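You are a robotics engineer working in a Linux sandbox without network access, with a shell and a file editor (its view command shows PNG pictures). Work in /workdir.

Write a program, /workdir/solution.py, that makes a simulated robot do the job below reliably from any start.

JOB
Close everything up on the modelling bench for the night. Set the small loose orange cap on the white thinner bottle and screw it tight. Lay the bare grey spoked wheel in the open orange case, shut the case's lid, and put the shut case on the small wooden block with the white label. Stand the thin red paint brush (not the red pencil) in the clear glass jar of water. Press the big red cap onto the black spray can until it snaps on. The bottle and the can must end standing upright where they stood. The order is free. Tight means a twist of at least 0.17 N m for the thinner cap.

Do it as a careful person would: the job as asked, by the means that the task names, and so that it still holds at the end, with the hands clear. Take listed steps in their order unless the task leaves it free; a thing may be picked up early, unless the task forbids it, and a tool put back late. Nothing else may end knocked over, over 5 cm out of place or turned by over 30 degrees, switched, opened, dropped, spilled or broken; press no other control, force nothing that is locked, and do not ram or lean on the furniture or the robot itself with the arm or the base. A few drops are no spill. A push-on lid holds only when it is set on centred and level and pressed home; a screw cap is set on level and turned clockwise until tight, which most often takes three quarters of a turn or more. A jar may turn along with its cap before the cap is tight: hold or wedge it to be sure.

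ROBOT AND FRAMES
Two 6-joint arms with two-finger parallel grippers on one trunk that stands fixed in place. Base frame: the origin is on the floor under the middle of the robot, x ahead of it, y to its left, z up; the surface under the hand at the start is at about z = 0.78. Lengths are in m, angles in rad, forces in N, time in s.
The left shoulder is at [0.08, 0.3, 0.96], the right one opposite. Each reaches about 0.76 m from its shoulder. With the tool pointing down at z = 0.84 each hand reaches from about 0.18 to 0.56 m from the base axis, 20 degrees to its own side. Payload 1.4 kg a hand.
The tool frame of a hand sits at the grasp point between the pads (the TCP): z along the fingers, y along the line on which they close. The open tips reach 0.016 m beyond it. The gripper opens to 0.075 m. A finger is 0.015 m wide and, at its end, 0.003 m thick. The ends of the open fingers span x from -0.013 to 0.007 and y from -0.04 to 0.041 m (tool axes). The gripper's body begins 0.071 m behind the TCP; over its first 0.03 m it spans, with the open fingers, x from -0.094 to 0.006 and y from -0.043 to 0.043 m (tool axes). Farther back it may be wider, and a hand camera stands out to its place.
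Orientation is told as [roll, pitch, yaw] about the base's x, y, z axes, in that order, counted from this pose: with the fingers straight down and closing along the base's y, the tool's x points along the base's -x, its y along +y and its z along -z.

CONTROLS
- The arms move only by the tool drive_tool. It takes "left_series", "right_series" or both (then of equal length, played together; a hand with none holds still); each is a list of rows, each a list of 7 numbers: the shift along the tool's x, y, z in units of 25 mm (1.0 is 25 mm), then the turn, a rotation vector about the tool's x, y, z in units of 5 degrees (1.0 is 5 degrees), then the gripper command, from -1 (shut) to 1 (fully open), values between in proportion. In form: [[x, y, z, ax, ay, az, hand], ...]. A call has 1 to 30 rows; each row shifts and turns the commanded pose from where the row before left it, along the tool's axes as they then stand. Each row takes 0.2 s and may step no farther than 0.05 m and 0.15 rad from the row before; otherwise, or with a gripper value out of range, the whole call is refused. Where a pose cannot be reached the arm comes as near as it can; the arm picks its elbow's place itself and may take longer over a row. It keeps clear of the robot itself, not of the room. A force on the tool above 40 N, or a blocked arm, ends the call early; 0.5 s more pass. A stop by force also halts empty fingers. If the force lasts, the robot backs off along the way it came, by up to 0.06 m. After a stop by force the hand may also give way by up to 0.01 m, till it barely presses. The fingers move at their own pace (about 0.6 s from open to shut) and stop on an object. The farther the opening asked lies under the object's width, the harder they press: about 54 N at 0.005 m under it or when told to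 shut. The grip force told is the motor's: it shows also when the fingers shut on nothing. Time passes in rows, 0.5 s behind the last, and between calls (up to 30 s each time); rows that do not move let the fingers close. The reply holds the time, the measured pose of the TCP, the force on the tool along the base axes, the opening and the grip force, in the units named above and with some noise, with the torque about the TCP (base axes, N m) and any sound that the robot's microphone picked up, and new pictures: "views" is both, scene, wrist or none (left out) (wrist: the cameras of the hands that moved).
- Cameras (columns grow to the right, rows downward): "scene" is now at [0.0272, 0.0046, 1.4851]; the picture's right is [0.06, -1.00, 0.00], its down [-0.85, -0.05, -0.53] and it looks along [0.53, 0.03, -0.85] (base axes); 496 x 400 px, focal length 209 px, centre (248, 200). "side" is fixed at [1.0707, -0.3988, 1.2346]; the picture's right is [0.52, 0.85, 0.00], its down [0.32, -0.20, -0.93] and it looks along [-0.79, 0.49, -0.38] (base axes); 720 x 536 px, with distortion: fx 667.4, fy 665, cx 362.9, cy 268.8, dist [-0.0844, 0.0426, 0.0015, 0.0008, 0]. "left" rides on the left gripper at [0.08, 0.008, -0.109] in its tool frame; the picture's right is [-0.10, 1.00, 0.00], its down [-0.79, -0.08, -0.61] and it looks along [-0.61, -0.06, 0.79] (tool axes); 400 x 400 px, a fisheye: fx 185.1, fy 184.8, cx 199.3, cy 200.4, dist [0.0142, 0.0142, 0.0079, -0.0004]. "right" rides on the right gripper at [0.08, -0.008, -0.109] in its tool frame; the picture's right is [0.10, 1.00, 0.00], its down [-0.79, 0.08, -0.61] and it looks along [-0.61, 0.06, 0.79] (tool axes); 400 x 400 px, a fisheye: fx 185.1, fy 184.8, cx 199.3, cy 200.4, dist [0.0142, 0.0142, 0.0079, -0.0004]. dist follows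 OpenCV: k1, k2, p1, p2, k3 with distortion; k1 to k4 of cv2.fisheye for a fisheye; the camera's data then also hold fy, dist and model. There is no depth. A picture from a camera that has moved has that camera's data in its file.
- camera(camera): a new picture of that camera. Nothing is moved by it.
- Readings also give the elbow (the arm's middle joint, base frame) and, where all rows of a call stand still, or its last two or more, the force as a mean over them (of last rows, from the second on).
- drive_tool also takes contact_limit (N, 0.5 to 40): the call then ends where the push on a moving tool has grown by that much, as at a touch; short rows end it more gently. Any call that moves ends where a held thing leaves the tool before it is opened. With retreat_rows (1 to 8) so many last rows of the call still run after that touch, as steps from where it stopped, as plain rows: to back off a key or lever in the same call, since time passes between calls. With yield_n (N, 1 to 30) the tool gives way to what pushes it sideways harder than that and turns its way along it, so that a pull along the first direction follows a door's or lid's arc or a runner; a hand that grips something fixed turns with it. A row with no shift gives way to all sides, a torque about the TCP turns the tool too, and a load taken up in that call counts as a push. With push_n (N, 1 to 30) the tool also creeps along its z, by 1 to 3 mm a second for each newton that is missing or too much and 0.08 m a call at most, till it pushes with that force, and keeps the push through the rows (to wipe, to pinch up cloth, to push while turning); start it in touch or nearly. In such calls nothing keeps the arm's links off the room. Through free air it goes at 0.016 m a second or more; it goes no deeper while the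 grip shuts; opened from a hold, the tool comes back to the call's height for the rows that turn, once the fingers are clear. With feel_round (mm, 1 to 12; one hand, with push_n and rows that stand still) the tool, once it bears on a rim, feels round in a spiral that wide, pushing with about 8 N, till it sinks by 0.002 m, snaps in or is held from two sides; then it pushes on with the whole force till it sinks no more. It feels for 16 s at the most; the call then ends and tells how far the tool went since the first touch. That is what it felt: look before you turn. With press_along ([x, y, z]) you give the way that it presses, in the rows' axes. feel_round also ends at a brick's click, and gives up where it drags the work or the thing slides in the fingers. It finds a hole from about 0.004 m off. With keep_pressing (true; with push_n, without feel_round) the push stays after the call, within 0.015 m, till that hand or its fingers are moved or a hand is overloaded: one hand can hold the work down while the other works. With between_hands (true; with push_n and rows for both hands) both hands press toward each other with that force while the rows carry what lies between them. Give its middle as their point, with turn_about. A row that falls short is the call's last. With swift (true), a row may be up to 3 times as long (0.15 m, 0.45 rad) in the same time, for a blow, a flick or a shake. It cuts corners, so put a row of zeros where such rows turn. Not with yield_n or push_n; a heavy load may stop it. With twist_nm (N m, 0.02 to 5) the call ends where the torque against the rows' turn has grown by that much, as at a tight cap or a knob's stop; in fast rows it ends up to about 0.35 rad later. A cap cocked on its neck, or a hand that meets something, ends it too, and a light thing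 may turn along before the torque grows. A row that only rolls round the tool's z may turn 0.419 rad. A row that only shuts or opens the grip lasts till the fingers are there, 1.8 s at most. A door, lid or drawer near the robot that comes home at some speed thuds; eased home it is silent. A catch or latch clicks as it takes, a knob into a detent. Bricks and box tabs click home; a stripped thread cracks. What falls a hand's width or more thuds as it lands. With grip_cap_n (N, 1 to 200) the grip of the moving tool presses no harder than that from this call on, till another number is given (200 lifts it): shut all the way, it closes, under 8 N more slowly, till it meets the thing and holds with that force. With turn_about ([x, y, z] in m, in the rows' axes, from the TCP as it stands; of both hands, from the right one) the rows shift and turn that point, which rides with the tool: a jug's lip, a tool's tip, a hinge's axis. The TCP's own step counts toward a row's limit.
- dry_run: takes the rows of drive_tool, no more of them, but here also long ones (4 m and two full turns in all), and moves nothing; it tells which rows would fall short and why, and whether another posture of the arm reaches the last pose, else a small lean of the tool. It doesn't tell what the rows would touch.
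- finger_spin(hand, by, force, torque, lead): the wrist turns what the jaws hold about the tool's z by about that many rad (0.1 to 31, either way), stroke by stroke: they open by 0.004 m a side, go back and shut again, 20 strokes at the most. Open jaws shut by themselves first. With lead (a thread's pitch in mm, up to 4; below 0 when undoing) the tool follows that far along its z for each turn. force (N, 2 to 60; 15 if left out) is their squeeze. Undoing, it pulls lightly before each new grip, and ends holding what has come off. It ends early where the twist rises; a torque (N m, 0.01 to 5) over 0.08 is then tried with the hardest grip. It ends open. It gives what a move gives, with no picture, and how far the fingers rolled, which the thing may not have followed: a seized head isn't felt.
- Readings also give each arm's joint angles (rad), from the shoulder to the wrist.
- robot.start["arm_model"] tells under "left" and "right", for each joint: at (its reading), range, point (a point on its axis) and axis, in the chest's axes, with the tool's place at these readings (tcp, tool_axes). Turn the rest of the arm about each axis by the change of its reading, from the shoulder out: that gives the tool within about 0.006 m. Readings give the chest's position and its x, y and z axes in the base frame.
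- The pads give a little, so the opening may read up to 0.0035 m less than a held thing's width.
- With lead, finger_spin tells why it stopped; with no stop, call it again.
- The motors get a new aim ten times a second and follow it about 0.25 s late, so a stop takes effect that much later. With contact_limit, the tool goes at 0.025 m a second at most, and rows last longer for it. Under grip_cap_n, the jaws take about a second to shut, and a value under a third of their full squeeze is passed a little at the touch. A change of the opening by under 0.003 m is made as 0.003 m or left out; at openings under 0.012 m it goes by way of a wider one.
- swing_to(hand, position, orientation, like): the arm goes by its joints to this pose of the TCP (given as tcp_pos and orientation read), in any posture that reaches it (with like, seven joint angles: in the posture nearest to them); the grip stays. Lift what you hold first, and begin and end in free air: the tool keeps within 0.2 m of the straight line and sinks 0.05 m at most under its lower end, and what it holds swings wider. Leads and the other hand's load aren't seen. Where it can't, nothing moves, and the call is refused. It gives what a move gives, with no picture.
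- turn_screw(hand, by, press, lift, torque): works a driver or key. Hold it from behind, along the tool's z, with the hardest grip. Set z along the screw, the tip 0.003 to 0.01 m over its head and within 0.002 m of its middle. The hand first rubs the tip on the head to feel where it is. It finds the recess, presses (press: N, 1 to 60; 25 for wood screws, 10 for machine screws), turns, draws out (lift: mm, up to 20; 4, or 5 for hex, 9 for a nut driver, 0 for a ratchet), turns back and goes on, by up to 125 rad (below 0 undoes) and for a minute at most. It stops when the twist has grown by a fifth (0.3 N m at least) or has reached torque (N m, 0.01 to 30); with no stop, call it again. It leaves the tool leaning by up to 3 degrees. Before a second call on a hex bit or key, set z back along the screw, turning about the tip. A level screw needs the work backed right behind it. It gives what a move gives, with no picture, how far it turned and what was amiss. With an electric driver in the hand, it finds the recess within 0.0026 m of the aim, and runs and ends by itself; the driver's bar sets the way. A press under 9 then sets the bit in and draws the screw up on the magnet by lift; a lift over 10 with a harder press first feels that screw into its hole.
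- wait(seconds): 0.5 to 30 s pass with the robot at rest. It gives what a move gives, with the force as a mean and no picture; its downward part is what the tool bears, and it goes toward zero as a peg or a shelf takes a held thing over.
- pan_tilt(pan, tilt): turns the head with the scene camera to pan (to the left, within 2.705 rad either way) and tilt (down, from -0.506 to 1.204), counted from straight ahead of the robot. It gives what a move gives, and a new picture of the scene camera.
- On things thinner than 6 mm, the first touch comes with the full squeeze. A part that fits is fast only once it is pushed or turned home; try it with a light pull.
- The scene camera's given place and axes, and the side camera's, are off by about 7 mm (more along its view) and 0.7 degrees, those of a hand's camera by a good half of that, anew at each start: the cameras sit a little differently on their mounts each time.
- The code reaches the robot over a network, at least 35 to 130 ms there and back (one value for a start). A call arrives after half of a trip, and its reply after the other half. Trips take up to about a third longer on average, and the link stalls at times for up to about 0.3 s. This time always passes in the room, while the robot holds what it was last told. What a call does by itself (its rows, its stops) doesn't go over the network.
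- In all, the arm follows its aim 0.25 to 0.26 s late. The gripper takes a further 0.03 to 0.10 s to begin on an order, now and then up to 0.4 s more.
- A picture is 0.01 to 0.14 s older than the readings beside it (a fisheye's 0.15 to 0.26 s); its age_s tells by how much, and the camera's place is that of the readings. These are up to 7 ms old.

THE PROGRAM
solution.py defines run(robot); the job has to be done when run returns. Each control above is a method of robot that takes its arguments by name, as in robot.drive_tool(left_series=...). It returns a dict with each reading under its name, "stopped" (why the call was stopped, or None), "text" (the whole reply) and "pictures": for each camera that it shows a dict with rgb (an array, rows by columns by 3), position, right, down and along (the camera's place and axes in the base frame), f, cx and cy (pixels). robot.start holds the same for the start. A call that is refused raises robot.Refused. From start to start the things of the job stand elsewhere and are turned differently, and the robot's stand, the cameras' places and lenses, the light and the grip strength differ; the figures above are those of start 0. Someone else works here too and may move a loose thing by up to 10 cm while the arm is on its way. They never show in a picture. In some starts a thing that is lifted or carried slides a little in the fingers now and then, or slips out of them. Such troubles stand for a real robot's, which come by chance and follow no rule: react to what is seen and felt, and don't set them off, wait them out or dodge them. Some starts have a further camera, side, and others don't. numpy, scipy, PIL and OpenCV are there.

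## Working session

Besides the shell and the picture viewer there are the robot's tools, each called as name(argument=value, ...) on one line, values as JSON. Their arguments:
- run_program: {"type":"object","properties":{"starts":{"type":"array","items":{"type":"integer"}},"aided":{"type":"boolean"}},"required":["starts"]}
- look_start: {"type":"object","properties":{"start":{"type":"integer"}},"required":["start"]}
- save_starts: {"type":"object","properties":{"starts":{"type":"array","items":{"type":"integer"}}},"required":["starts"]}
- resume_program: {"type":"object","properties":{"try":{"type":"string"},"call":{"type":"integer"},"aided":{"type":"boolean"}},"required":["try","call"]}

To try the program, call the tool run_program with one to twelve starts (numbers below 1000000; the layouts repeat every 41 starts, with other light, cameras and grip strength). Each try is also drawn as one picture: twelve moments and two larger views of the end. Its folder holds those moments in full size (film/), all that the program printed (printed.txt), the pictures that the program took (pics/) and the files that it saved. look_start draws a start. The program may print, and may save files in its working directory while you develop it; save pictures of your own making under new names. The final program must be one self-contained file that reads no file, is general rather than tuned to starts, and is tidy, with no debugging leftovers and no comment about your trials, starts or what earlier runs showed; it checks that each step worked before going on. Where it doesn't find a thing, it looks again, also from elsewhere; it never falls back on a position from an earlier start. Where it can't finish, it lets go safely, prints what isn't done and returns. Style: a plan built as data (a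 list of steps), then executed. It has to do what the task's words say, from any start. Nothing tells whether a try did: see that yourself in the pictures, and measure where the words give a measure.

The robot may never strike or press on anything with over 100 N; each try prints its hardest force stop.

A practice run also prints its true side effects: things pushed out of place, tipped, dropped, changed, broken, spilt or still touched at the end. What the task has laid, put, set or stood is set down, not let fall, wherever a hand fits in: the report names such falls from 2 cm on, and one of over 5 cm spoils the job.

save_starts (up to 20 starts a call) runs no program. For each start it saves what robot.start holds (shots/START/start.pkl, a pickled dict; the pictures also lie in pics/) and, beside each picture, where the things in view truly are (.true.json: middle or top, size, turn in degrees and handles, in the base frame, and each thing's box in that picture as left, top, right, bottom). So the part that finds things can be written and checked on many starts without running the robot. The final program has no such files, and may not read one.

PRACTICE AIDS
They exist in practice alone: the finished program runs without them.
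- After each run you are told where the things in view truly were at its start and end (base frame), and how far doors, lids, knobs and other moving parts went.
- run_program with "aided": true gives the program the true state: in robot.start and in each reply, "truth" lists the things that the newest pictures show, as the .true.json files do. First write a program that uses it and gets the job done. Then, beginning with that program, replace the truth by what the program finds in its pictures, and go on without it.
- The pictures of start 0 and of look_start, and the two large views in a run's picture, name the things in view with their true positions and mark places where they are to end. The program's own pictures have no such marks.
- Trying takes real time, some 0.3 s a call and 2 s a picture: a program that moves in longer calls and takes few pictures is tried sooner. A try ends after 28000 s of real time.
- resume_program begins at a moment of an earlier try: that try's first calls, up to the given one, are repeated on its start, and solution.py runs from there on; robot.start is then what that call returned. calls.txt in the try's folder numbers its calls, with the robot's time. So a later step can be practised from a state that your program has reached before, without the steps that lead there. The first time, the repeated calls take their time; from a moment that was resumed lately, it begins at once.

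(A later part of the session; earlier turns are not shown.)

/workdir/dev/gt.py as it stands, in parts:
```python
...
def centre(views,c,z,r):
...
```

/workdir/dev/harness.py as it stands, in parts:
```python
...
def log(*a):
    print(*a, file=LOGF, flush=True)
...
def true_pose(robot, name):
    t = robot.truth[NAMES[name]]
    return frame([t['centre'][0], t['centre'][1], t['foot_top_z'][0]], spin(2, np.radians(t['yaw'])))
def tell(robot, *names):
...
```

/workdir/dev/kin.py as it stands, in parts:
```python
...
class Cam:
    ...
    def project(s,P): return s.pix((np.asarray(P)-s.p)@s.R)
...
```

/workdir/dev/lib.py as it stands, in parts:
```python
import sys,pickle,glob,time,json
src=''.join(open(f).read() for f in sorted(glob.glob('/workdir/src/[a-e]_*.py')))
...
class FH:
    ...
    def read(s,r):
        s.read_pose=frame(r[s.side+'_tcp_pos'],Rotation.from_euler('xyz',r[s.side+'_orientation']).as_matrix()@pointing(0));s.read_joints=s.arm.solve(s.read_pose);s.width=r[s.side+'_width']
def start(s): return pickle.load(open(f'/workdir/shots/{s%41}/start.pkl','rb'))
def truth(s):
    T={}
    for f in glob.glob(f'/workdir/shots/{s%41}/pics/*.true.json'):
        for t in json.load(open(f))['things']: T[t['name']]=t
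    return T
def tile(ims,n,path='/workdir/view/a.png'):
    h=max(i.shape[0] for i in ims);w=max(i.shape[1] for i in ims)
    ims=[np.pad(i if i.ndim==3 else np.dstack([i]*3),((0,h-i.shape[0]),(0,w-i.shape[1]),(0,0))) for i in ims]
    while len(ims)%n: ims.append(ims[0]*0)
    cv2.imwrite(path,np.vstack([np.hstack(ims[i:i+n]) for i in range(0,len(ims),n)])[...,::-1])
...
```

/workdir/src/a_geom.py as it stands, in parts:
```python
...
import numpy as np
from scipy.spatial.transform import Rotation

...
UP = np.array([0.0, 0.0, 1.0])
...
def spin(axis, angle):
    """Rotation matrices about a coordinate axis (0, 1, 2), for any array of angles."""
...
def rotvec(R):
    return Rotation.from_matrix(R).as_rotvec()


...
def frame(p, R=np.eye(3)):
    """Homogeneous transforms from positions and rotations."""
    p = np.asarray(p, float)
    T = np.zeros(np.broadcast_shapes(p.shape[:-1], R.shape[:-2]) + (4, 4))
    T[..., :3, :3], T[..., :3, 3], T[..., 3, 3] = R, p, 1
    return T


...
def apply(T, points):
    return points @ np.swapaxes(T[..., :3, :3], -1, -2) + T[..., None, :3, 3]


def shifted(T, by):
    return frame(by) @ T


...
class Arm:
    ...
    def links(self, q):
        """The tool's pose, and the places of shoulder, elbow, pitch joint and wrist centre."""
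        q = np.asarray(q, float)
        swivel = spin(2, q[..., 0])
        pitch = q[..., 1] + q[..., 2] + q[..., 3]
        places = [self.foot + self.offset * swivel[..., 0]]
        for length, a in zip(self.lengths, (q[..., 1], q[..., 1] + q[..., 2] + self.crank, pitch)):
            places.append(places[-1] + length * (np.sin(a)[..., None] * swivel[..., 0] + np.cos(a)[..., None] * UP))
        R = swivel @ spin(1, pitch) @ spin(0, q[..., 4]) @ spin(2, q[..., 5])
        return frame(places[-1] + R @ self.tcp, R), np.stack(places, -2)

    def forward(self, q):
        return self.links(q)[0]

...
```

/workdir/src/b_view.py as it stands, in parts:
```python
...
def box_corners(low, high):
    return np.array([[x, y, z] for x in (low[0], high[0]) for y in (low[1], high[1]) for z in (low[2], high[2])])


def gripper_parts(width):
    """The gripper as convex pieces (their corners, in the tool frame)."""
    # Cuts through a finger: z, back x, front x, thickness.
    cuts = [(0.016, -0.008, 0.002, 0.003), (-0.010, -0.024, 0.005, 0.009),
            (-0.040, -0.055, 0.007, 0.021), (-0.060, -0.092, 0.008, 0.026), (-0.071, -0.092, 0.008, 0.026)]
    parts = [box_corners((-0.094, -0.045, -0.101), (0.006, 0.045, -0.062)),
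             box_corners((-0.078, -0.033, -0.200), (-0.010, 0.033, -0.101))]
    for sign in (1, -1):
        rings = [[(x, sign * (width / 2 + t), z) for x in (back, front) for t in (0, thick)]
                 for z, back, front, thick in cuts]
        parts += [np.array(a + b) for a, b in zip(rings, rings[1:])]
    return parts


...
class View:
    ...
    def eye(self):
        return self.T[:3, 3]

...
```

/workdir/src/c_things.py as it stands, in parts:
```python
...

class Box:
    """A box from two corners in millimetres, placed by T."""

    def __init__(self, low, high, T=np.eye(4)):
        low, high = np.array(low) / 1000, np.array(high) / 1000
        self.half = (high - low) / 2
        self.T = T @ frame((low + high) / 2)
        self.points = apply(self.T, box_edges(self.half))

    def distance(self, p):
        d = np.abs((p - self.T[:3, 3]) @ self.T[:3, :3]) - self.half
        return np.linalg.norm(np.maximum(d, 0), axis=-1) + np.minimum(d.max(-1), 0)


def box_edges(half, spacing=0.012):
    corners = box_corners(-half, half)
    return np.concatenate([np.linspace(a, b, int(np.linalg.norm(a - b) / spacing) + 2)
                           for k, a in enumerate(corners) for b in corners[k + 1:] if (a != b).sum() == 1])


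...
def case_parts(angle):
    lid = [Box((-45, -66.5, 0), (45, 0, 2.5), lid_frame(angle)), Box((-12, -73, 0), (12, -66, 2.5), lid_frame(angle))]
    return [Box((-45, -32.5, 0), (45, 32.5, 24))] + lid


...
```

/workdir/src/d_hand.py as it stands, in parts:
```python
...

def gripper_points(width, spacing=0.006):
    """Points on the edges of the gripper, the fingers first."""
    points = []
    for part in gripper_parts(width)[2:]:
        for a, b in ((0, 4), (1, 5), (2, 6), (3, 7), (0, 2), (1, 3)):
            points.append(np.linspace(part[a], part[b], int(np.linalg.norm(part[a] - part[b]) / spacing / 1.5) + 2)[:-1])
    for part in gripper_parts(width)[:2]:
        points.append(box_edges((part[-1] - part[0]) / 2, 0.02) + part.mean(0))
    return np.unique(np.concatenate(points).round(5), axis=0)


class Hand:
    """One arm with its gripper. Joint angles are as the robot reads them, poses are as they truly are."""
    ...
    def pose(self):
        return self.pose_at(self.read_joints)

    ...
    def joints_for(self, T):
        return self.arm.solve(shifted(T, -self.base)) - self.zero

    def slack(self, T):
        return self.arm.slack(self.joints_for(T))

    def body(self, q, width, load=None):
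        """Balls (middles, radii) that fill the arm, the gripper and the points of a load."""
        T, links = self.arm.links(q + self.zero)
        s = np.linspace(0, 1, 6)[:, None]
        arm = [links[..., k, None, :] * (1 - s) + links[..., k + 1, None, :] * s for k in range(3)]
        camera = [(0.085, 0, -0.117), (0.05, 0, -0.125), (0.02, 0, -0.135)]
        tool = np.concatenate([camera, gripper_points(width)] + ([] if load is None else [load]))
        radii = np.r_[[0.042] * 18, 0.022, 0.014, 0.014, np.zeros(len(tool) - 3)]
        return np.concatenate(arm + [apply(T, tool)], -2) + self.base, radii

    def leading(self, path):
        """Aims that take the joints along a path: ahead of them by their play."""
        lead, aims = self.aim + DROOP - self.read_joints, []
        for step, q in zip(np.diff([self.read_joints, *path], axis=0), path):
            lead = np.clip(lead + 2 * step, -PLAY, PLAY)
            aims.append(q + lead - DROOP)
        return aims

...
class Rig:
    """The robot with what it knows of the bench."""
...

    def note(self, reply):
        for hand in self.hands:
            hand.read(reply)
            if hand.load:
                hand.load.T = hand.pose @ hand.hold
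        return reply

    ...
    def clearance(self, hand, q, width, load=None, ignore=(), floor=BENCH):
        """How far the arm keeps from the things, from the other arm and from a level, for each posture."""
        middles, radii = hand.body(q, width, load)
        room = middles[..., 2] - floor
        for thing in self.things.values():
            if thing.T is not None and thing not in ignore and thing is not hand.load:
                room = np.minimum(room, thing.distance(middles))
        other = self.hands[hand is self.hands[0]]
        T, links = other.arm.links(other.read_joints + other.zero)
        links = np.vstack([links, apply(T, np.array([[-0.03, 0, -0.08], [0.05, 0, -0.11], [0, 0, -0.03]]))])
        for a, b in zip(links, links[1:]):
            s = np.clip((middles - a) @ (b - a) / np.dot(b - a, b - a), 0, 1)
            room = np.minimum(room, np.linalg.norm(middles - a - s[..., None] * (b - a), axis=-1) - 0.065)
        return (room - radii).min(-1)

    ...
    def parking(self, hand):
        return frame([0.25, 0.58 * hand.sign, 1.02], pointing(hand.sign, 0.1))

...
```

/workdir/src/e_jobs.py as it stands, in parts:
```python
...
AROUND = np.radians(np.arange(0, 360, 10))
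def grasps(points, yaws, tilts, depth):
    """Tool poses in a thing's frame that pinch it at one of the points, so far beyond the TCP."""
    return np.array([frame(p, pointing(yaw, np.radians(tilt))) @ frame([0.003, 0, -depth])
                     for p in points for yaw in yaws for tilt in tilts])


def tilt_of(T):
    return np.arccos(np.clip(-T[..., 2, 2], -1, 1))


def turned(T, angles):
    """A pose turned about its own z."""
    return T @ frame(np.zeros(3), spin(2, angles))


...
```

run_program(starts=[0,5,36], aided=true)

```text
start 0: the program crashed; ended at 93 s after 48 calls; force stops 1, the hardest at 40 N; side effects: thinner is still touched; picture: runs/008_start0/film.png
truly, at the start (base frame, m): thinner bottle middle [0.43, -0.235, 0.838], turned -108.0 degrees; grey spoked wheel middle [0.316, -0.145, 0.787], turned 50.0 degrees; parts case top [0.351, -0.018, 0.782], turned 118.0 degrees; parts case lid middle [0.314, -0.037, 0.839], turned to 100.0 degrees (shut 0.0, open 115.0); orange parts case middle [0.351, -0.018, 0.792], turned 118.0 degrees; wooden display base middle [0.512, -0.01, 0.789], turned 168.0 degrees; red paint brush middle [0.327, 0.291, 0.783], turned 131.0 degrees; rinsing jar middle [0.679, 0.144, 0.822], turned -11.0 degrees; spray can middle [0.538, 0.139, 0.869], turned 18.0 degrees; thinner cap middle [0.51, -0.22, 0.787], turned -90.0 degrees; lid middle [0.55, 0.26, 0.806], turned -90.0 degrees; timer dial middle [0.625, -0.335, 0.828], turned to 0.0 degrees (shut 0.0, open 355.0); kitchen timer middle [0.625, -0.335, 0.797], turned -90.0 degrees; steel parts dish middle [0.645, -0.455, 0.801], turned -90.0 degrees; black computer mouse middle [0.68, -0.219, 0.801], turned -87.0 degrees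; left mouse button middle [0.703, -0.2, 0.81], turned to -0.0 degrees (shut 0.0, open 2.0)
truly, at the end (base frame, m): thinner bottle middle [0.433, -0.241, 0.838], turned -118.0 degrees; grey spoked wheel middle [0.316, -0.145, 0.787], turned 50.0 degrees; parts case top [0.351, -0.018, 0.782], turned 118.0 degrees; parts case lid middle [0.314, -0.037, 0.839], turned to 100.0 degrees (shut 0.0, open 115.0); orange parts case middle [0.351, -0.018, 0.792], turned 118.0 degrees; wooden display base middle [0.512, -0.01, 0.789], turned 168.0 degrees; red paint brush middle [0.327, 0.291, 0.783], turned 131.0 degrees; rinsing jar middle [0.679, 0.144, 0.822], turned -11.0 degrees; spray can middle [0.538, 0.139, 0.869], turned 18.0 degrees; thinner cap middle [0.433, -0.241, 0.894], turned -127.0 degrees; timer dial middle [0.625, -0.335, 0.828], turned to 0.0 degrees (shut 0.0, open 355.0); kitchen timer middle [0.625, -0.335, 0.797], turned -90.0 degrees; black computer mouse middle [0.68, -0.219, 0.801], turned -87.0 degrees; left mouse button middle [0.703, -0.2, 0.81], turned to -0.0 degrees (shut 0.0, open 2.0); steel parts dish middle [0.645, -0.455, 0.801], turned -90.0 degrees; blue sprue nippers middle [0.809, -0.181, 0.787], turned -90.0 degrees
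truly, parts that move: parts case lid turns from 0 (shut) to 115 (open) degrees: 100 at the start, 100 to 100 on the way, 100 at the end; timer dial turns from 0 (shut) to 355 (open) degrees: 0 at the start, 0 to 0 on the way, 0 at the end; left mouse button turns from 0 (shut) to 2 (open) degrees: -0 at the start, -0 to -0 on the way, -0 at the end; right mouse button turns from 0 (shut) to 2 (open) degrees: -0 at the start, -0 to -0 on the way, -0 at the end; tweezer leg turns from 0 (shut) to 6 (open) degrees: -0 at the start, -0 to -0 on the way, -0 at the end; scroll wheel turns from 0 (shut) to 360 (open) degrees: 0 at the start, 0 to 0 on the way, 0 at the end
Traceback (most recent call last):
  File "solution.py", line 870, in run
    rig.drive({hand: hand.joints_for(A @ frame(np.zeros(3), spin(2, np.linspace(ang, 0, 14)[1:])) @ inverse(A) @ P)}); rig.settle(hand, P)
    ~~~~~~~~~^^^^^^^^^^^^^^^^^^^^^^^^^^^^^^^^^^^^^^^^^^^^^^^^^^^^^^^^^^^^^^^^^^^^^^^^^^^^^^^^^^^^^^^^^^^^^^^^^^^^^^^^
  File "solution.py", line 573, in drive
    reply = self.command({hand: hand.leading(path) for hand, path in paths.items()}, **options)
  File "solution.py", line 562, in command
    reply = self.note(self.robot.drive_tool(**{k: rows[part].tolist() for k, rows in series.items()}, **options,
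                      ~~~~~~~~~~~~~~~~~~~~~^^^^^^^^^^^^^^^^^^^^^^^^^^^^^^^^^^^^^^^^^^^^^^^^^^^^^^^^^^^^^^^^^^^^^
  File "solution.py", line 751, in call
    r = f(**k); s.note(r)
Refused: row 1 steps farther than a row can; nothing moved

start 5: the program ran to its end; ended at 96 s after 41 calls; force stops 1, the hardest at 40 N; side effects: thinner tipped; spilled 70 ml or g; thinner was pushed out of place; something was spilt; picture: runs/008_start5/film.png
truly, at the start (base frame, m): thinner bottle middle [0.334, -0.187, 0.838], turned 109.0 degrees; grey spoked wheel middle [0.382, -0.336, 0.787], turned -120.0 degrees; parts case top [0.287, -0.102, 0.782], turned 12.0 degrees; parts case lid middle [0.278, -0.062, 0.839], turned to 100.0 degrees (shut 0.0, open 115.0); orange parts case middle [0.287, -0.102, 0.792], turned 12.0 degrees; wooden display base middle [0.503, -0.124, 0.789], turned -174.0 degrees; red paint brush middle [0.251, 0.187, 0.783], turned 82.0 degrees; rinsing jar middle [0.643, 0.07, 0.822], turned -179.0 degrees; spray can middle [0.429, 0.099, 0.869], turned -52.0 degrees; thinner cap middle [0.46, -0.27, 0.787], turned -90.0 degrees; lid middle [0.5, 0.21, 0.806], turned -90.0 degrees; timer dial middle [0.575, -0.385, 0.828], turned to 0.0 degrees (shut 0.0, open 355.0); kitchen timer middle [0.575, -0.385, 0.797], turned -90.0 degrees; black computer mouse middle [0.63, -0.269, 0.801], turned -87.0 degrees; right mouse button middle [0.656, -0.285, 0.81], turned to -0.0 degrees (shut 0.0, open 2.0); left mouse button middle [0.653, -0.25, 0.81], turned to -0.0 degrees (shut 0.0, open 2.0)
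truly, at the end (base frame, m): thinner bottle middle [0.285, -0.251, 0.838], turned 125.0 degrees; grey spoked wheel middle [0.382, -0.336, 0.787], turned -120.0 degrees; parts case top [0.287, -0.102, 0.782], turned 12.0 degrees; parts case lid middle [0.278, -0.062, 0.839], turned to 100.0 degrees (shut 0.0, open 115.0); orange parts case middle [0.287, -0.102, 0.792], turned 12.0 degrees; wooden display base middle [0.503, -0.124, 0.789], turned -174.0 degrees; red paint brush middle [0.251, 0.187, 0.783], turned 82.0 degrees; rinsing jar middle [0.643, 0.07, 0.822], turned -179.0 degrees; spray can middle [0.429, 0.099, 0.869], turned -52.0 degrees; thinner cap middle [0.325, -0.197, 0.787], turned -101.0 degrees; timer dial middle [0.575, -0.385, 0.828], turned to 0.0 degrees (shut 0.0, open 355.0); kitchen timer middle [0.575, -0.385, 0.797], turned -90.0 degrees; black computer mouse middle [0.63, -0.269, 0.801], turned -87.0 degrees; left mouse button middle [0.653, -0.25, 0.81], turned to -0.0 degrees (shut 0.0, open 2.0); right mouse button middle [0.656, -0.285, 0.81], turned to -0.0 degrees (shut 0.0, open 2.0); scroll wheel middle [0.662, -0.267, 0.802], turned to 0.0 degrees (shut 0.0, open 360.0)
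truly, parts that move: parts case lid turns from 0 (shut) to 115 (open) degrees: 100 at the start, 100 to 100 on the way, 100 at the end; timer dial turns from 0 (shut) to 355 (open) degrees: 0 at the start, 0 to 0 on the way, 0 at the end; right mouse button turns from 0 (shut) to 2 (open) degrees: -0 at the start, -0 to -0 on the way, -0 at the end; left mouse button turns from 0 (shut) to 2 (open) degrees: -0 at the start, -0 to -0 on the way, -0 at the end; tweezer leg turns from 0 (shut) to 6 (open) degrees: -0 at the start, -0 to -0 on the way, -0 at the end; scroll wheel turns from 0 (shut) to 360 (open) degrees: 0 at the start, 0 to 0 on the way, 0 at the end

start 36: the program crashed; ended at 98 s after 49 calls; force stops 0; side effects: none; picture: runs/008_start36/film.png
truly, at the start (base frame, m): thinner bottle middle [0.539, -0.21, 0.838], turned -143.0 degrees; grey spoked wheel middle [0.429, -0.3, 0.787], turned 134.0 degrees; parts case top [0.323, -0.072, 0.782], turned 27.0 degrees; parts case lid middle [0.304, -0.035, 0.839], turned to 100.0 degrees (shut 0.0, open 115.0); orange parts case middle [0.323, -0.072, 0.792], turned 27.0 degrees; wooden display base middle [0.556, -0.088, 0.789], turned -95.0 degrees; red paint brush middle [0.317, 0.123, 0.783], turned -119.0 degrees; rinsing jar middle [0.66, 0.15, 0.822], turned -90.0 degrees; spray can middle [0.46, 0.23, 0.869], turned -178.0 degrees; thinner cap middle [0.51, -0.27, 0.787], turned -90.0 degrees; timer dial middle [0.625, -0.385, 0.828], turned to 0.0 degrees (shut 0.0, open 355.0); kitchen timer middle [0.625, -0.385, 0.797], turned -90.0 degrees; lid middle [0.55, 0.21, 0.806], turned -90.0 degrees; black computer mouse middle [0.68, -0.269, 0.801], turned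 -87.0 degrees; right mouse button middle [0.706, -0.285, 0.81], turned to -0.0 degrees (shut 0.0, open 2.0); left mouse button middle [0.703, -0.25, 0.81], turned to -0.0 degrees (shut 0.0, open 2.0)
truly, at the end (base frame, m): thinner bottle middle [0.563, -0.21, 0.838], turned -170.0 degrees; grey spoked wheel middle [0.429, -0.3, 0.787], turned 134.0 degrees; parts case top [0.323, -0.072, 0.782], turned 27.0 degrees; parts case lid middle [0.304, -0.035, 0.839], turned to 100.0 degrees (shut 0.0, open 115.0); orange parts case middle [0.323, -0.072, 0.792], turned 27.0 degrees; wooden display base middle [0.556, -0.088, 0.789], turned -95.0 degrees; red paint brush middle [0.317, 0.123, 0.783], turned -119.0 degrees; rinsing jar middle [0.66, 0.15, 0.822], turned -90.0 degrees; spray can middle [0.46, 0.23, 0.869], turned -178.0 degrees; thinner cap middle [0.563, -0.21, 0.894], turned -89.0 degrees; black computer mouse middle [0.68, -0.269, 0.801], turned -87.0 degrees; left mouse button middle [0.703, -0.25, 0.81], turned to -0.0 degrees (shut 0.0, open 2.0); right mouse button middle [0.706, -0.285, 0.81], turned to -0.0 degrees (shut 0.0, open 2.0); scroll wheel middle [0.712, -0.267, 0.802], turned to 0.0 degrees (shut 0.0, open 360.0); timer dial middle [0.625, -0.385, 0.828], turned to 0.0 degrees (shut 0.0, open 355.0); kitchen timer middle [0.625, -0.385, 0.797], turned -90.0 degrees
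truly, parts that move: parts case lid turns from 0 (shut) to 115 (open) degrees: 100 at the start, 100 to 100 on the way, 100 at the end; timer dial turns from 0 (shut) to 355 (open) degrees: 0 at the start, 0 to 0 on the way, 0 at the end; right mouse button turns from 0 (shut) to 2 (open) degrees: -0 at the start, -0 to -0 on the way, -0 at the end; left mouse button turns from 0 (shut) to 2 (open) degrees: -0 at the start, -0 to -0 on the way, -0 at the end; tweezer leg turns from 0 (shut) to 6 (open) degrees: -0 at the start, -0 to -0 on the way, -0 at the end; scroll wheel turns from 0 (shut) to 360 (open) degrees: 0 at the start, 0 to 0 on the way, 0 at the end
Traceback (most recent call last):
  File "solution.py", line 870, in run
    rig.drive({hand: hand.joints_for(A @ frame(np.zeros(3), spin(2, np.linspace(ang, 0, 14)[1:])) @ inverse(A) @ P)}); rig.settle(hand, P)
    ~~~~~~~~~^^^^^^^^^^^^^^^^^^^^^^^^^^^^^^^^^^^^^^^^^^^^^^^^^^^^^^^^^^^^^^^^^^^^^^^^^^^^^^^^^^^^^^^^^^^^^^^^^^^^^^^^
  File "solution.py", line 573, in drive
    reply = self.command({hand: hand.leading(path) for hand, path in paths.items()}, **options)
  File "solution.py", line 562, in command
    reply = self.note(self.robot.drive_tool(**{k: rows[part].tolist() for k, rows in series.items()}, **options,
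                      ~~~~~~~~~~~~~~~~~~~~~^^^^^^^^^^^^^^^^^^^^^^^^^^^^^^^^^^^^^^^^^^^^^^^^^^^^^^^^^^^^^^^^^^^^^
  File "solution.py", line 751, in call
    r = f(**k); s.note(r)
Refused: row 1 steps farther than a row can; nothing moved
```

```bash
cd /workdir && for s in 0 5 36; do echo "--- $s"; grep -A200 'near bottle' runs/008_start$s/log.txt | grep -v -E '^(left|right|chest|head|t:)| camera ' | sed -E "s/'press_along': \[[^]]*\]//; s/'foot_top_z'/z/; s/'centre'//" | cut -c1-260 | head -36; done
```

```text
--- 0
== near bottle
    TRUTH orange cap {: [0.427, -0.237, 0.909], 'yaw': -38.0, 'tilt': 0, z: [0.902, 0.916]}
    TRUTH bottle {: [0.43, -0.235, 0.838], 'yaw': -108.0, 'tilt': 0, z: [0.78, 0.896]}
  #36 t82.8  r n10 p[ 430.4 -243.2  906. ] F[0. 0. 9.] M[-0.04  0.04 -0.02] w24.9 g54 {'push_n': 10, 'feel_round': 4, } STOP stopped in row 10 (right hand): it sank and bears again, or is held from two sides; the commanded pose is now the measured one {'the ri
  #37 t83.8  r n2 p[ 430.4 -243.2  905.9] F[0. 0. 0.] M[-0.09  0.03  0.02] w24.9 g54 {'views': 'wrist'}   ['right']
== on bottle
    TRUTH orange cap {: [0.43, -0.237, 0.896], 'yaw': -38.0, 'tilt': 2, z: [0.888, 0.903]}
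    TRUTH bottle {: [0.432, -0.237, 0.839], 'yaw': -107.0, 'tilt': 2, z: [0.78, 0.898]}
  #39 t86.8  r n8 p[ 428.4 -244.4  903.7] F[-1.  2. 24.] M[0.47 0.73 0.11] w24.9 g54 {'push_n': 25, , 'twist_nm': 0.25}   
== turned
    TRUTH orange cap {: [0.43, -0.239, 0.895], 'yaw': -67.0, 'tilt': 4, z: [0.887, 0.904]}
    TRUTH bottle {: [0.432, -0.24, 0.839], 'yaw': -116.0, 'tilt': 2, z: [0.78, 0.897]}
  #41 t89.1  r n8 p[ 428.4 -241.4  903.5] F[-3.  1. 25.] M[0.41 0.22 0.12] w24.9 g54 {'push_n': 25, , 'twist_nm': 0.25}   
== turned
    TRUTH orange cap {: [0.431, -0.237, 0.895], 'yaw': -97.0, 'tilt': 4, z: [0.887, 0.903]}
    TRUTH bottle {: [0.433, -0.239, 0.839], 'yaw': -117.0, 'tilt': 2, z: [0.779, 0.898]}
  #43 t91.3  r n8 p[ 429.8 -238.6  903.6] F[-4. -0. 26.] M[ 0.39 -0.06  0.05] w24.9 g53 {'push_n': 25, , 'twist_nm': 0.25}   
== turned
    TRUTH orange cap {: [0.433, -0.237, 0.895], 'yaw': -126.0, 'tilt': 3, z: [0.887, 0.903]}
    TRUTH bottle {: [0.434, -0.239, 0.838], 'yaw': -117.0, 'tilt': 2, z: [0.779, 0.898]}
  #45 t92.2  r n3 p[ 428.  -242.   873.6] F[-2.  2. 23.] M[-0.09 -0.01 -0.01] w44.9 g0 {'grip_cap_n': 200} STOP stopped in row 1 (right hand): the force on the tool passed its limit at 40 N (the readings are from after the stop); the commanded pose is now the 
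  #46 t93.2  r n2 p[ 428.2 -241.6  873.6] F[ 0. -0. -2.] M[-0.06 -0.02  0.03] w44.9 g0 {'views': 'wrist'}  {'stops so far': '1, the hardest at 40 N'} ['right']
== released
    TRUTH orange cap {: [0.433, -0.241, 0.894], 'yaw': -127.0, 'tilt': 1, z: [0.887, 0.902]}
    TRUTH bottle {: [0.433, -0.241, 0.838], 'yaw': -118.0, 'tilt': 1, z: [0.78, 0.897]}
--- 5
== near bottle
    TRUTH orange cap {: [0.331, -0.191, 0.906], 'yaw': -31.0, 'tilt': 0, z: [0.899, 0.914]}
    TRUTH bottle {: [0.334, -0.187, 0.838], 'yaw': 109.0, 'tilt': 0, z: [0.78, 0.896]}
  #29 t85.0  r n10 p[ 334.5 -197.9  912.5] F[-1.  1. 10.] M[ 0.19 -0.01 -0.01] w24.8 g59 {'push_n': 10, 'feel_round': 4, }  {'the right tool went since the first touch': [0.0004, 0.0003, 0.0001]} 
  #30 t85.9  r n2 p[ 334.4 -197.9  912.5] F[-2.  1. 12.] M[ 0.18 -0.06  0.01] w24.8 g59 {'views': 'wrist'}   ['right']
== on bottle
    TRUTH orange cap {: [0.334, -0.19, 0.903], 'yaw': -30.0, 'tilt': 4, z: [0.895, 0.911]}
    TRUTH bottle {: [0.336, -0.187, 0.838], 'yaw': 109.0, 'tilt': 0, z: [0.78, 0.896]}
  #32 t89.0  r n8 p[ 318.9 -199.3  844.2] F[-3. -1.  1.] M[0.   0.06 0.04] w24.8 g59 {'push_n': 25, , 'twist_nm': 0.25}   
== turned
    TRUTH orange cap {: [0.32, -0.192, 0.832], 'yaw': -59.0, 'tilt': 2, z: [0.825, 0.84]}
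    TRUTH bottle {: [0.288, -0.242, 0.802], 'yaw': 138.0, 'tilt': 90, z: [0.779, 0.826]}
  #34 t91.2  r n8 p[ 321.6 -199.1  819.3] F[-4.  1. 16.] M[-0.06 -0.1   0.08] w24.8 g59 {'push_n': 25, , 'twist_nm': 0.25}   
== turned
    TRUTH orange cap {: [0.326, -0.193, 0.808], 'yaw': -89.0, 'tilt': 2, z: [0.801, 0.816]}
    TRUTH bottle {: [0.285, -0.241, 0.808], 'yaw': 133.0, 'tilt': 109, z: [0.769, 0.848]}
  #36 t92.8  r n8 p[ 319.7 -202.4  800.1] F[ 0. -0.  1.] M[-0.12  0.05 -0.02] w24.8 g59 {'push_n': 25, , 'twist_nm': 0.25} STOP stopped in row 5 (right hand): the force on the tool passed its limit at 40 N (the readings are from after the stop); the commanded 
== turned
    TRUTH orange cap {: [0.325, -0.197, 0.788], 'yaw': -102.0, 'tilt': 1, z: [0.78, 0.795]}
    TRUTH bottle {: [0.285, -0.251, 0.838], 'yaw': 125.0, 'tilt': 180, z: [0.78, 0.896]}
  #38 t94.2  r n3 p[ 319.8 -202.2  799.9] F[-1. -0.  1.] M[-0.07 -0.01 -0.03] w45.0 g0 {'grip_cap_n': 200}  {'stops so far': '1, the hardest at 40 N'} 
  #39 t95.3  r n3 p[ 320.1 -201.6  828.8] F[-1.  1. -3.] M[ 0.   -0.09 -0.01] w45.0 g0   {'stops so far': '1, the hardest at 40 N'} 
  #40 t96.3  r n2 p[ 320.1 -201.3  828.7] F[-0.  0. -3.] M[-0.02 -0.04  0.  ] w45.0 g0 {'views': 'wrist'}  {'stops so far': '1, the hardest at 40 N'} ['right']
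== end
    TRUTH orange cap {: [0.325, -0.197, 0.787], 'yaw': -101.0, 'tilt': 0, z: [0.78, 0.794]}
    TRUTH bottle {: [0.285, -0.251, 0.838], 'yaw': 125.0, 'tilt': 180, z: [0.78, 0.896]}
[{'name': 'thinner bottle', : [0.285, -0.251, 0.838], 'size': [0.044, 0.044, 0.116], 'yaw': 125.0, 'tilt': 180, z: [0.78, 0.896]}, {'name': 'thinner cap', 'centre': [0.325, -0.197, 0.787], 'size': [0.026, 0.026, 0.014], 'yaw': -101.0, 'tilt': 0, 'foot_top_z': 
--- 36
== near bottle
    TRUTH orange cap {: [0.534, -0.208, 0.907], 'yaw': -3.0, 'tilt': 1, z: [0.899, 0.914]}
    TRUTH bottle {: [0.539, -0.21, 0.838], 'yaw': -143.0, 'tilt': 0, z: [0.78, 0.896]}
  #37 t86.9  r n10 p[ 542.4 -201.7  917. ] F[1. 0. 9.] M[-0.05  0.14  0.02] w25.0 g57 {'push_n': 10, 'feel_round': 4, } STOP stopped in row 10 (right hand): it sank and bears again, or is held from two sides; the commanded pose is now the measured one {'the ri
  #38 t87.9  r n2 p[ 542.5 -201.7  917. ] F[5. 1. 3.] M[-0.01  0.11  0.01] w25.0 g57 {'views': 'wrist'}   ['right']
== on bottle
    TRUTH orange cap {: [0.545, -0.208, 0.895], 'yaw': -3.0, 'tilt': 1, z: [0.888, 0.903]}
    TRUTH bottle {: [0.546, -0.208, 0.838], 'yaw': -143.0, 'tilt': 1, z: [0.78, 0.897]}
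  #40 t90.2  r n8 p[ 547.4 -201.4  912.4] F[-9. -2. 12.] M[-0.09  0.44  0.12] w25.0 g58 {'push_n': 25, , 'twist_nm': 0.25}   
== turned
    TRUTH orange cap {: [0.549, -0.209, 0.895], 'yaw': -31.0, 'tilt': 1, z: [0.888, 0.902]}
    TRUTH bottle {: [0.549, -0.209, 0.838], 'yaw': -148.0, 'tilt': 0, z: [0.78, 0.896]}
  #42 t92.5  r n8 p[ 562.2 -199.7  910.1] F[-6. -1. 21.] M[-0.37  0.86  0.1 ] w25.0 g58 {'push_n': 25, , 'twist_nm': 0.25}   
== turned
    TRUTH orange cap {: [0.561, -0.21, 0.895], 'yaw': -60.0, 'tilt': 2, z: [0.887, 0.902]}
    TRUTH bottle {: [0.562, -0.21, 0.838], 'yaw': -169.0, 'tilt': 1, z: [0.78, 0.896]}
  #44 t94.7  r n8 p[ 567.9 -198.8  908.5] F[-10.  -2.  24.] M[-0.31  1.02  0.13] w25.0 g57 {'push_n': 25, , 'twist_nm': 0.25}   
== turned
    TRUTH orange cap {: [0.561, -0.211, 0.894], 'yaw': -90.0, 'tilt': 2, z: [0.887, 0.902]}
    TRUTH bottle {: [0.562, -0.21, 0.838], 'yaw': -171.0, 'tilt': 1, z: [0.78, 0.897]}
  #46 t96.7  r n3 p[ 564.5 -199.6  916.9] F[5. 1. 1.] M[0.01 0.02 0.03] w44.9 g0 {'grip_cap_n': 200}  {'right hand out of reach, approached as far as the arm can': "row 1 (row 1: the arm can't take that pose from this posture; short by 0.0 m and 0.105 rad)"} 
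  #47 t97.6  r n2 p[ 564.4 -199.6  916.9] F[4. 1. 1.] M[ 0.02  0.04 -0.01] w44.9 g0 {'views': 'wrist'}   ['right']
== released
    TRUTH orange cap {: [0.563, -0.21, 0.894], 'yaw': -89.0, 'tilt': 0, z: [0.887, 0.901]}
    TRUTH bottle {: [0.563, -0.21, 0.838], 'yaw': -170.0, 'tilt': 0, z: [0.78, 0.896]}
```

```bash
cd /workdir/dev && cat > t9.py <<'EOF'
from lib import *
D=pickle.load(open('/workdir/runs/006_start0/D.pkl','rb'))
h=FH(start(0),'right')
def jac(q):
    T=h.arm.forward(q); M=h.arm.forward(q+1e-6*np.eye(6))
    return np.c_[M[:,:3,3]-T[:3,3],rotvec(M[:,:3,:3]@T[:3,:3].T)].T/1e-6
X=np.array([q-a for t,a,q,F,M,_ in D]);Y=np.array([jac(q).T@np.r_[F,M] for t,a,q,F,M,_ in D])
for j in range(6):
    p=np.polyfit(X[:,j],Y[:,j],1);r=Y[:,j]-np.polyval(p,X[:,j]);print(j,p,'res',r.std(),'sd',Y[:,j].std(), 'inv',1/np.polyfit(Y[:,j],X[:,j],1)[0])
print(np.array([np.r_[d[3],d[4]] for d in D[:8]]))
EOF
python3 t9.py
cat > t10.py <<'EOF'
from lib import *
from kin import Cam
out=pickle.load(open('/tmp/cal.pkl','rb'));s=7
L=pickle.load(open(f'/workdir/runs/004_start{s}/log.pkl','rb'));ims=[]
class R: start=start(s)
h=Hand(R,'right');f=out[s][0][1];h.zero,h.base=f.zero,f.base
for a,b in zip(L,L[1:]):
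    if b['tag']=='side':
        h.read(a['r']);c=Cam(b['r']['pictures']['side']);im=(255*(c.rgb/255)**.6).astype(np.uint8).copy()
        P,r=h.body(h.read_joints,h.width);uv=c.project(P);d=np.linalg.norm(P-c.p,axis=1)
        im=cv2.resize(im,None,fx=1.5,fy=1.5)
        for p,rr,dd in zip(uv*1.5,r,d): cv2.circle(im,tuple(p.round().astype(int)),int(rr/dd*c.f*1.5),(0,255,0))
        m=(c.project(h.pose[:3,3])*1.5).astype(int);print(m)
        im=np.pad(im,((500,500),(500,500),(0,0)));ims.append(im[m[1]+500-460:m[1]+540,m[0]+500-220:m[0]+720])
tile(ims[:6],3)
EOF
python3 t10.py
```

```text
0 [39.83  0.07] res 0.18838954498360244 sd 0.24365474938091305 inv 99.03513284215994
1 [-11.55   0.06] res 0.3570553044511774 sd 0.36709367964570955 inv -214.1822611003043
2 [130.56   0.18] res 0.7271213683640259 sd 0.9612269837942128 inv 305.1909616935382
3 [-77.72   0.  ] res 0.610704722907041 sd 0.6807633079114237 inv -398.1091617665115
4 [-9.4 -0. ] res 0.10075724362483782 sd 0.10816056961215836 inv -71.08185847824919
5 [4.91 0.01] res 0.05268890419548031 sd 0.056198674286734876 inv 40.60069386341863
[[ 2.3   0.2  -0.4  -0.04  0.   -0.07]
 [ 2.68  0.13 -0.92  0.01  0.07 -0.05]
 [ 3.22 -0.67 -0.21 -0.02  0.06 -0.06]
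 [ 2.82  0.04 -0.11 -0.03  0.06 -0.07]
 [ 3.18 -0.35 -0.18 -0.01  0.05 -0.08]
 [ 3.26 -0.34 -0.12 -0.05  0.03 -0.01]
 [ 2.9  -0.12  0.01 -0.02  0.02 -0.02]
 [-3.2   0.7  -1.9  -0.03 -0.07  0.02]]
[237 594]
[232 593]
[233 594]
[238 599]
[238 597]
[238 597]
[238 590]
[238 592]
[237 597]
[235 596]
```

View /workdir/view/a.png

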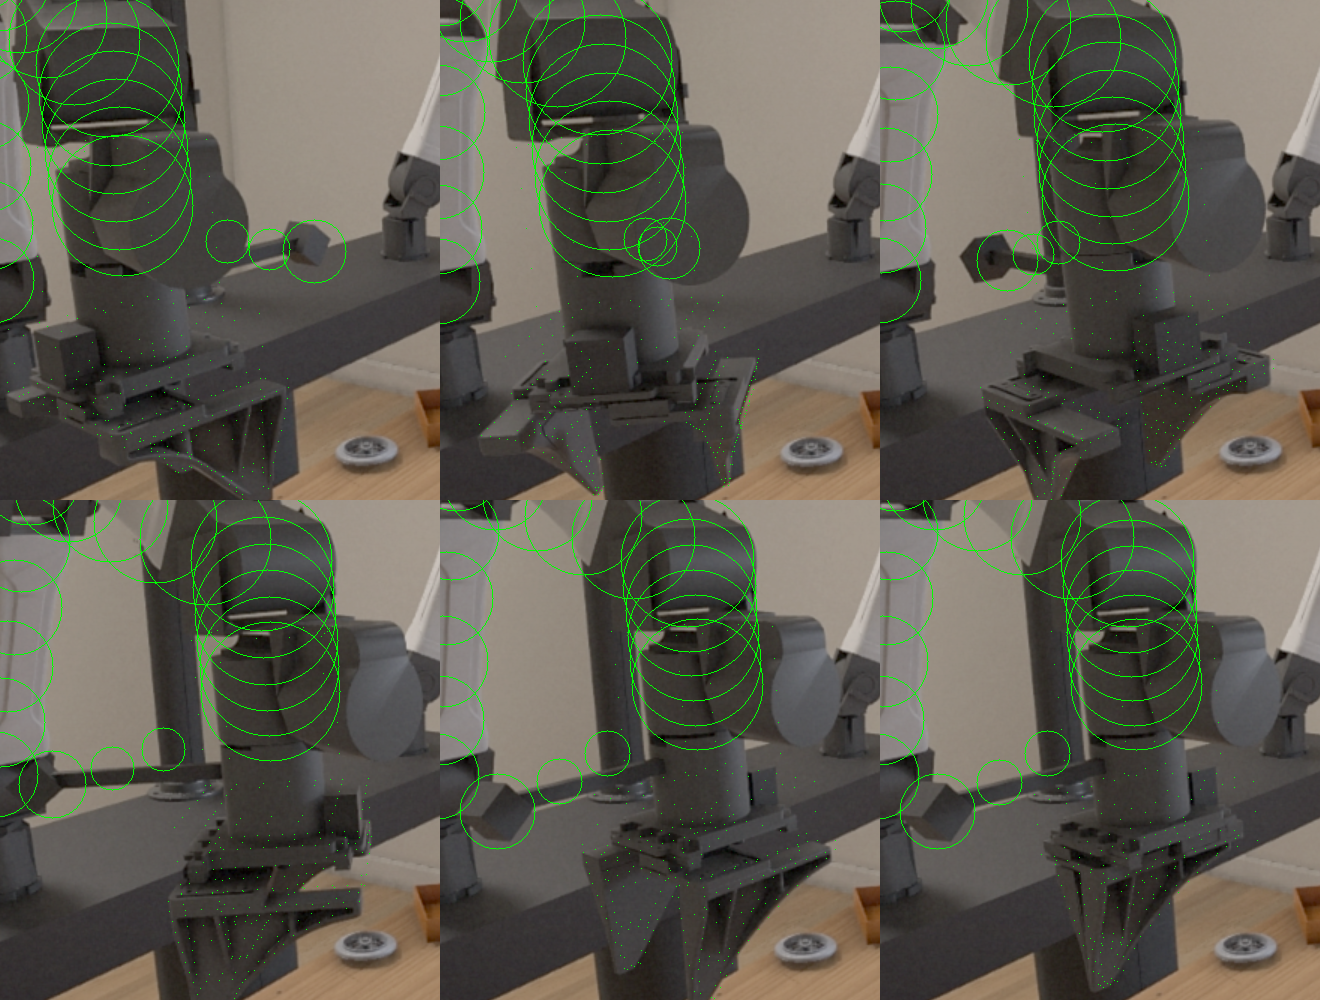

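```bash
cd /workdir && python3 - <<'EOF'
s=open('src/a_geom.py').read()
s=s.replace('from scipy.spatial.transform import Rotation','from scipy.spatial import ConvexHull\nfrom scipy.spatial.transform import Rotation')
s=s.replace('''"""The tool's pose, and the places of shoulder, elbow, pitch joint and wrist centre."""''','''"""The tool's pose, and the places of shoulder, elbow, pitch joint, wrist centre and wrist motor."""''')
s=s.replace('''        R = swivel @ spin(1, pitch) @ spin(0, q[..., 4]) @ spin(2, q[..., 5])
        return frame(places[-1] + R @ self.tcp, R), np.stack(places, -2)''','''        wrist = swivel @ spin(1, pitch)
        R = wrist @ spin(0, q[..., 4]) @ spin(2, q[..., 5])
        return frame(places[-1] + R @ self.tcp, R), np.stack(places + [places[-1] - 0.042 * wrist[..., 0]], -2)''')
open('src/a_geom.py','w').write(s)
s=open('src/c_things.py').read()
a=s.index('class Box:'); b=s.index('def box_edges')
s=s[:a]+'''class Convex:
    """The convex hull of some points."""

    def __init__(self, points):
        self.points = points
        self.faces = np.unique(ConvexHull(points).equations.round(5), axis=0)

    def distance(self, p):
        return (p @ self.faces[:, :3].T + self.faces[:, 3]).max(-1)


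def box(low, high, T=np.eye(4)):
    """A box from two corners in millimetres, placed by T."""
    low, high = np.array(low) / 1000, np.array(high) / 1000
    return Convex(apply(T, box_edges((high - low) / 2) + (low + high) / 2))


'''+s[b:]
s=s.replace('Box(','box(')
open('src/c_things.py','w').write(s)
s=open('src/d_hand.py').read()
a=s.index('    def body(self'); b=s.index('    def leading(')
s=s[:a]+'''    def balls(self, q):
        """The tool's pose, and the middles and radii of balls that fill the arm and the camera."""
        T, links = self.arm.links(q + self.zero)
        middles = [links[..., k, :] * (1 - s) + links[..., k + 1, :] * s for k in (0, 1) for s in np.arange(6) / 6]
        middles = np.concatenate([np.stack(middles, -2), links[..., 2:, :], apply(T, CAMERA_BALLS[:, :3])], -2)
        return shifted(T, self.base), middles + self.base, np.r_[[0.04] * 12, 0.047, 0.042, 0.038, CAMERA_BALLS[:, 3]]

    def body(self, q, width, load=None):
        """Middles and radii of balls for the whole arm: its gripper and the points of a load are balls of no size."""
        T, middles, radii = self.balls(q)
        points = np.concatenate([gripper_points(round(width, 3))] + ([] if load is None else [load]))
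        return np.concatenate([middles, apply(T, points)], -2), np.r_[radii, np.zeros(len(points))]

    def distance(self, points, q, width):
        """How far points are from this arm in a posture."""
        T, middles, radii = self.balls(q)
        squares = (points ** 2).sum(-1)[..., None] - 2 * points @ middles.T + (middles ** 2).sum(-1)
        room = (np.sqrt(np.abs(squares)) - radii).min(-1)
        local = (points - T[:3, 3]) @ T[:3, :3]
        near = np.linalg.norm(local - [-0.04, 0, -0.06], axis=-1) < 0.2
        if near.any():
            room[near] = np.min([room[near]] + [Convex(part).distance(local[near]) for part in gripper_parts(width)], 0)
        return room

'''+s[b:]
s=s.replace('''DROOP =''','''CAMERA_BALLS = np.array([(0.083, 0, -0.113, 0.021), (0.05, 0, -0.117, 0.013), (0.025, 0, -0.119, 0.013), (0, 0, -0.12, 0.013)])
DROOP =''')
s=s.replace('def gripper_points(','@functools.cache\ndef gripper_points(')
a=s.index('        other = self.hands[hand is'); b=s.index('        return (room - radii)')
s=s[:a]+'''        other = self.other(hand)
        room = np.minimum(room, other.distance(middles, other.read_joints, other.width))
'''+s[b:]
s=s.replace('''    def note(self, reply):''','''    def other(self, hand):
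        return self.hands[hand is self.hands[0]]

    def note(self, reply):''')
open('src/d_hand.py','w').write(s)
s=open('src/a_geom.py').read()
open('src/a_geom.py','w').write('import functools\n\n'+s)
s=open('src/b_view.py').read()
s=s.replace("box_corners((-0.078, -0.033, -0.200), (-0.010, 0.033, -0.101))","box_corners((-0.078, -0.033, -0.160), (-0.010, 0.033, -0.101))")
open('src/b_view.py','w').write(s)
EOF
cat >> dev/lib.py <<'EOF'
NAMES = {'bottle': 'thinner bottle', 'orange cap': 'thinner cap', 'can': 'spray can', 'red cap': 'lid', 'wheel': 'grey spoked wheel', 'case': 'orange parts case', 'block': 'wooden display base', 'jar': 'rinsing jar', 'brush': 'red paint brush'}
def tpose(t): return frame([t['centre'][0], t['centre'][1], t['foot_top_z'][0]], spin(2, np.radians(t['yaw'])))
def fake_rig(s):
    class R: pass
    R.start=start(s); rig=Rig(R); T=truth(s)
    for n,t in rig.things.items(): t.T=tpose(T[NAMES[n]])
    for h in rig.hands: h.read_joints=h.aim=h.joints_for(rig.parking(h))
    return rig
def calls(path):
    out=[]
    with open(path+'/calls.pkl','rb') as f:
        while True:
            try: out.append(pickle.load(f))
            except EOFError: return out
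EOF
cat > dev/t11.py <<'EOF'
from lib import *
for s in range(40):
  res=[]
  for state in (0,1):
    rig=fake_rig(s); th=rig.things; L,R=rig.hands; b=th['bottle']
    th['orange cap'].T=None; th['red cap'].T=None
    if state: th['wheel'].T=None; th['case'].parts=case_parts(0); th['case'].T=turned(shifted(th['block'].T,UP*.018),np.pi/2)
    H=frame(b.place)@grasps([(0,0,z) for z in(.055,.065,.075)],AROUND,[45,55,60,65,70,75,80],0.006)
    H=H[L.slack(H)>0.04]
    if len(H)==0: res.append('none');continue
    room=rig.clearance(L,L.joints_for(H),.075,ignore=(b,)); H=H[room>0.006];room=room[room>0.006]
    if len(H)==0: res.append('blocked');continue
    tilts=[0,10,20,30,40]
    S=frame(b.place)@grasps([(0,0,.116)],AROUND,tilts,0.01); ok=R.slack(S)>0.08
    M,rad=R.body(R.joints_for(S[ok]),.04)
    best=(0,)
    for k in np.argsort(-tilt_of(H)+H[:,2,3]*10-np.minimum(room,.015)*10)[:25]:
        c=np.full(len(S),-1.); c[ok]=(L.distance(M,L.joints_for(H[k]),.044)-rad).min(-1); c=c.reshape(36,-1)
        for j,t in enumerate(tilts):
            g=np.r_[c[:,j],c[:,j]]>0.012; run=0;m=0
            for x in g: run=run+1 if x else 0; m=max(m,run)
            sc=min(m-1,9)*10-t*.5
            if sc>best[0]: best=(sc,'stroke',(m-1)*10,'rtilt',t,'ltilt',int(round(np.degrees(tilt_of(H[k])))),'z',round(H[k,2,3],3).item(),'room',int(room[k]*1e3))
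    res.append(best[1:])
  print(s,*res)
EOF
cd dev && time python3 t11.py
```

```text
0 () ()
1 () ()
2 () ()
3 () ()
4 () ()
5 () ()
6 () ()
7 () ()
8 () ()
9 () ()
10 () ()
11 () ()
12 () ()
13 () ()
14 () ()
15 () ()
16 () ()
17 () ()Traceback (most recent call last):
  File "/workdir/dev/t11.py", line 5, in <module>
    rig=fake_rig(s); th=rig.things; L,R=rig.hands; b=th['bottle']
  File "/workdir/dev/lib.py", line 32, in fake_rig
    for n,t in rig.things.items(): t.T=tpose(T[NAMES[n]])
                                             ~^^^^^^^^^^
KeyError: 'thinner cap'

real	0m39.607s
user	1m9.996s
sys	0m0.521s
```

```bash
cd /workdir && python3 - <<'EOF'
s=open('dev/lib.py').read()
s=s.replace("for n,t in rig.things.items(): t.T=tpose(T[NAMES[n]])","for n,t in rig.things.items(): t.T=tpose(T[NAMES[n]]) if NAMES[n] in T else None")
s=s.replace("import sys,pickle","import os;os.environ['OPENBLAS_NUM_THREADS']='1'\nimport sys,pickle")
open('dev/lib.py','w').write(s)
EOF
cat > dev/t11.py <<'EOF'
from lib import *
for s in range(0,40,3):
  res=[]
  for state in (0,1):
    rig=fake_rig(s); th=rig.things; L,R=rig.hands; b=th['bottle']
    th['orange cap'].T=None; th['red cap'].T=None
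    if state: th['wheel'].T=None; th['case'].parts=case_parts(0); th['case'].T=turned(shifted(th['block'].T,UP*.018),np.pi/2)
    H=frame(b.place)@grasps([(0,0,z) for z in(.045,.055,.065,.075)],AROUND,[45,55,60,65,70,75,80],0.008)
    H=H[L.slack(H)>0.04]
    if len(H)==0: res.append('none');continue
    room=rig.clearance(L,L.joints_for(H),.075,ignore=(b,)); H=H[room>0.006];room=room[room>0.006]
    if len(H)==0: res.append('blocked');continue
    tilts=[0,10,20,30,40,50]
    S=frame(b.place)@grasps([(0,0,.116)],AROUND,tilts,0.01); ok=R.slack(S)>0.08
    M,rad=R.body(R.joints_for(S[ok]),.04)
    best=(-1,)
    for k in np.argsort(-tilt_of(H)+H[:,2,3]*10-np.minimum(room,.015)*10)[:15]:
        c=np.full(len(S),-1.); c[ok]=(L.distance(M,L.joints_for(H[k]),.044)-rad).min(-1); c=c.reshape(36,-1)
        w=np.min([np.roll(c,i,0) for i in range(5)],0); i,j=np.unravel_index(w.argmax(),w.shape)
        if w.max()>best[0]: best=(w.max(),'clear',int(w.max()*1e3),'yaw',i*10-20,'rtilt',tilts[j],'lyaw',int(np.degrees(np.arctan2(H[k,1,2],H[k,0,2]))),'ltilt',int(round(np.degrees(tilt_of(H[k])))),'z',round(H[k,2,3],3).item(),'room',int(room[k]*1e3))
    res.append(' '.join(map(str,best[1:])))
  print(s,*res,sep=' | ')
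EOF
cd dev && time python3 t11.py
```

```text
0 | clear 0 yaw 70 rtilt 50 lyaw -80 ltilt 65 z 0.836 room 7 | clear 0 yaw 70 rtilt 50 lyaw -80 ltilt 65 z 0.836 room 7
3 | clear 2 yaw 0 rtilt 0 lyaw 0 ltilt 70 z 0.855 room 14 | clear 0 yaw 0 rtilt 0 lyaw 0 ltilt 65 z 0.836 room 7
6 | clear 0 yaw 0 rtilt 0 lyaw 0 ltilt 65 z 0.836 room 7 | clear 3 yaw 100 rtilt 50 lyaw -80 ltilt 65 z 0.836 room 7
9 | clear 3 yaw 60 rtilt 50 lyaw -120 ltilt 65 z 0.836 room 7 | clear 1 yaw 80 rtilt 50 lyaw -100 ltilt 60 z 0.826 room 10
12 | clear 2 yaw 10 rtilt 0 lyaw 10 ltilt 70 z 0.855 room 11 | clear 0 yaw 10 rtilt 0 lyaw 10 ltilt 65 z 0.836 room 7
15 | clear 0 yaw 10 rtilt 0 lyaw 10 ltilt 65 z 0.836 room 7 | clear 0 yaw 10 rtilt 0 lyaw 10 ltilt 65 z 0.836 room 7
18 | clear 0 yaw 70 rtilt 50 lyaw -69 ltilt 65 z 0.836 room 7 | clear 0 yaw 70 rtilt 50 lyaw -69 ltilt 65 z 0.836 room 7
21 | clear 0 yaw 80 rtilt 50 lyaw -59 ltilt 65 z 0.836 room 7 | clear 0 yaw 80 rtilt 50 lyaw -59 ltilt 65 z 0.836 room 7
24 | clear -1 yaw 90 rtilt 50 lyaw -80 ltilt 60 z 0.856 room 6 | clear 1 yaw 80 rtilt 50 lyaw -100 ltilt 60 z 0.826 room 10
27 | clear 0 yaw 70 rtilt 50 lyaw -80 ltilt 65 z 0.836 room 7 | clear 0 yaw 70 rtilt 50 lyaw -80 ltilt 65 z 0.836 room 7
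30 | clear 3 yaw 90 rtilt 50 lyaw -69 ltilt 65 z 0.836 room 6 | clear 0 yaw 0 rtilt 0 lyaw 0 ltilt 65 z 0.836 room 7
33 | clear -1 yaw 80 rtilt 50 lyaw -50 ltilt 70 z 0.855 room 12 | clear -3 yaw 80 rtilt 50 lyaw -50 ltilt 65 z 0.836 room 7
36 | clear -6 yaw 70 rtilt 50 lyaw -50 ltilt 65 z 0.836 room 7 | clear -6 yaw 70 rtilt 50 lyaw -50 ltilt 65 z 0.836 room 7
39 | clear 3 yaw 80 rtilt 50 lyaw -80 ltilt 65 z 0.836 room 6 | clear 0 yaw 80 rtilt 50 lyaw -69 ltilt 65 z 0.836 room 7
real	0m16.723s
user	0m16.388s
sys	0m0.308s
```

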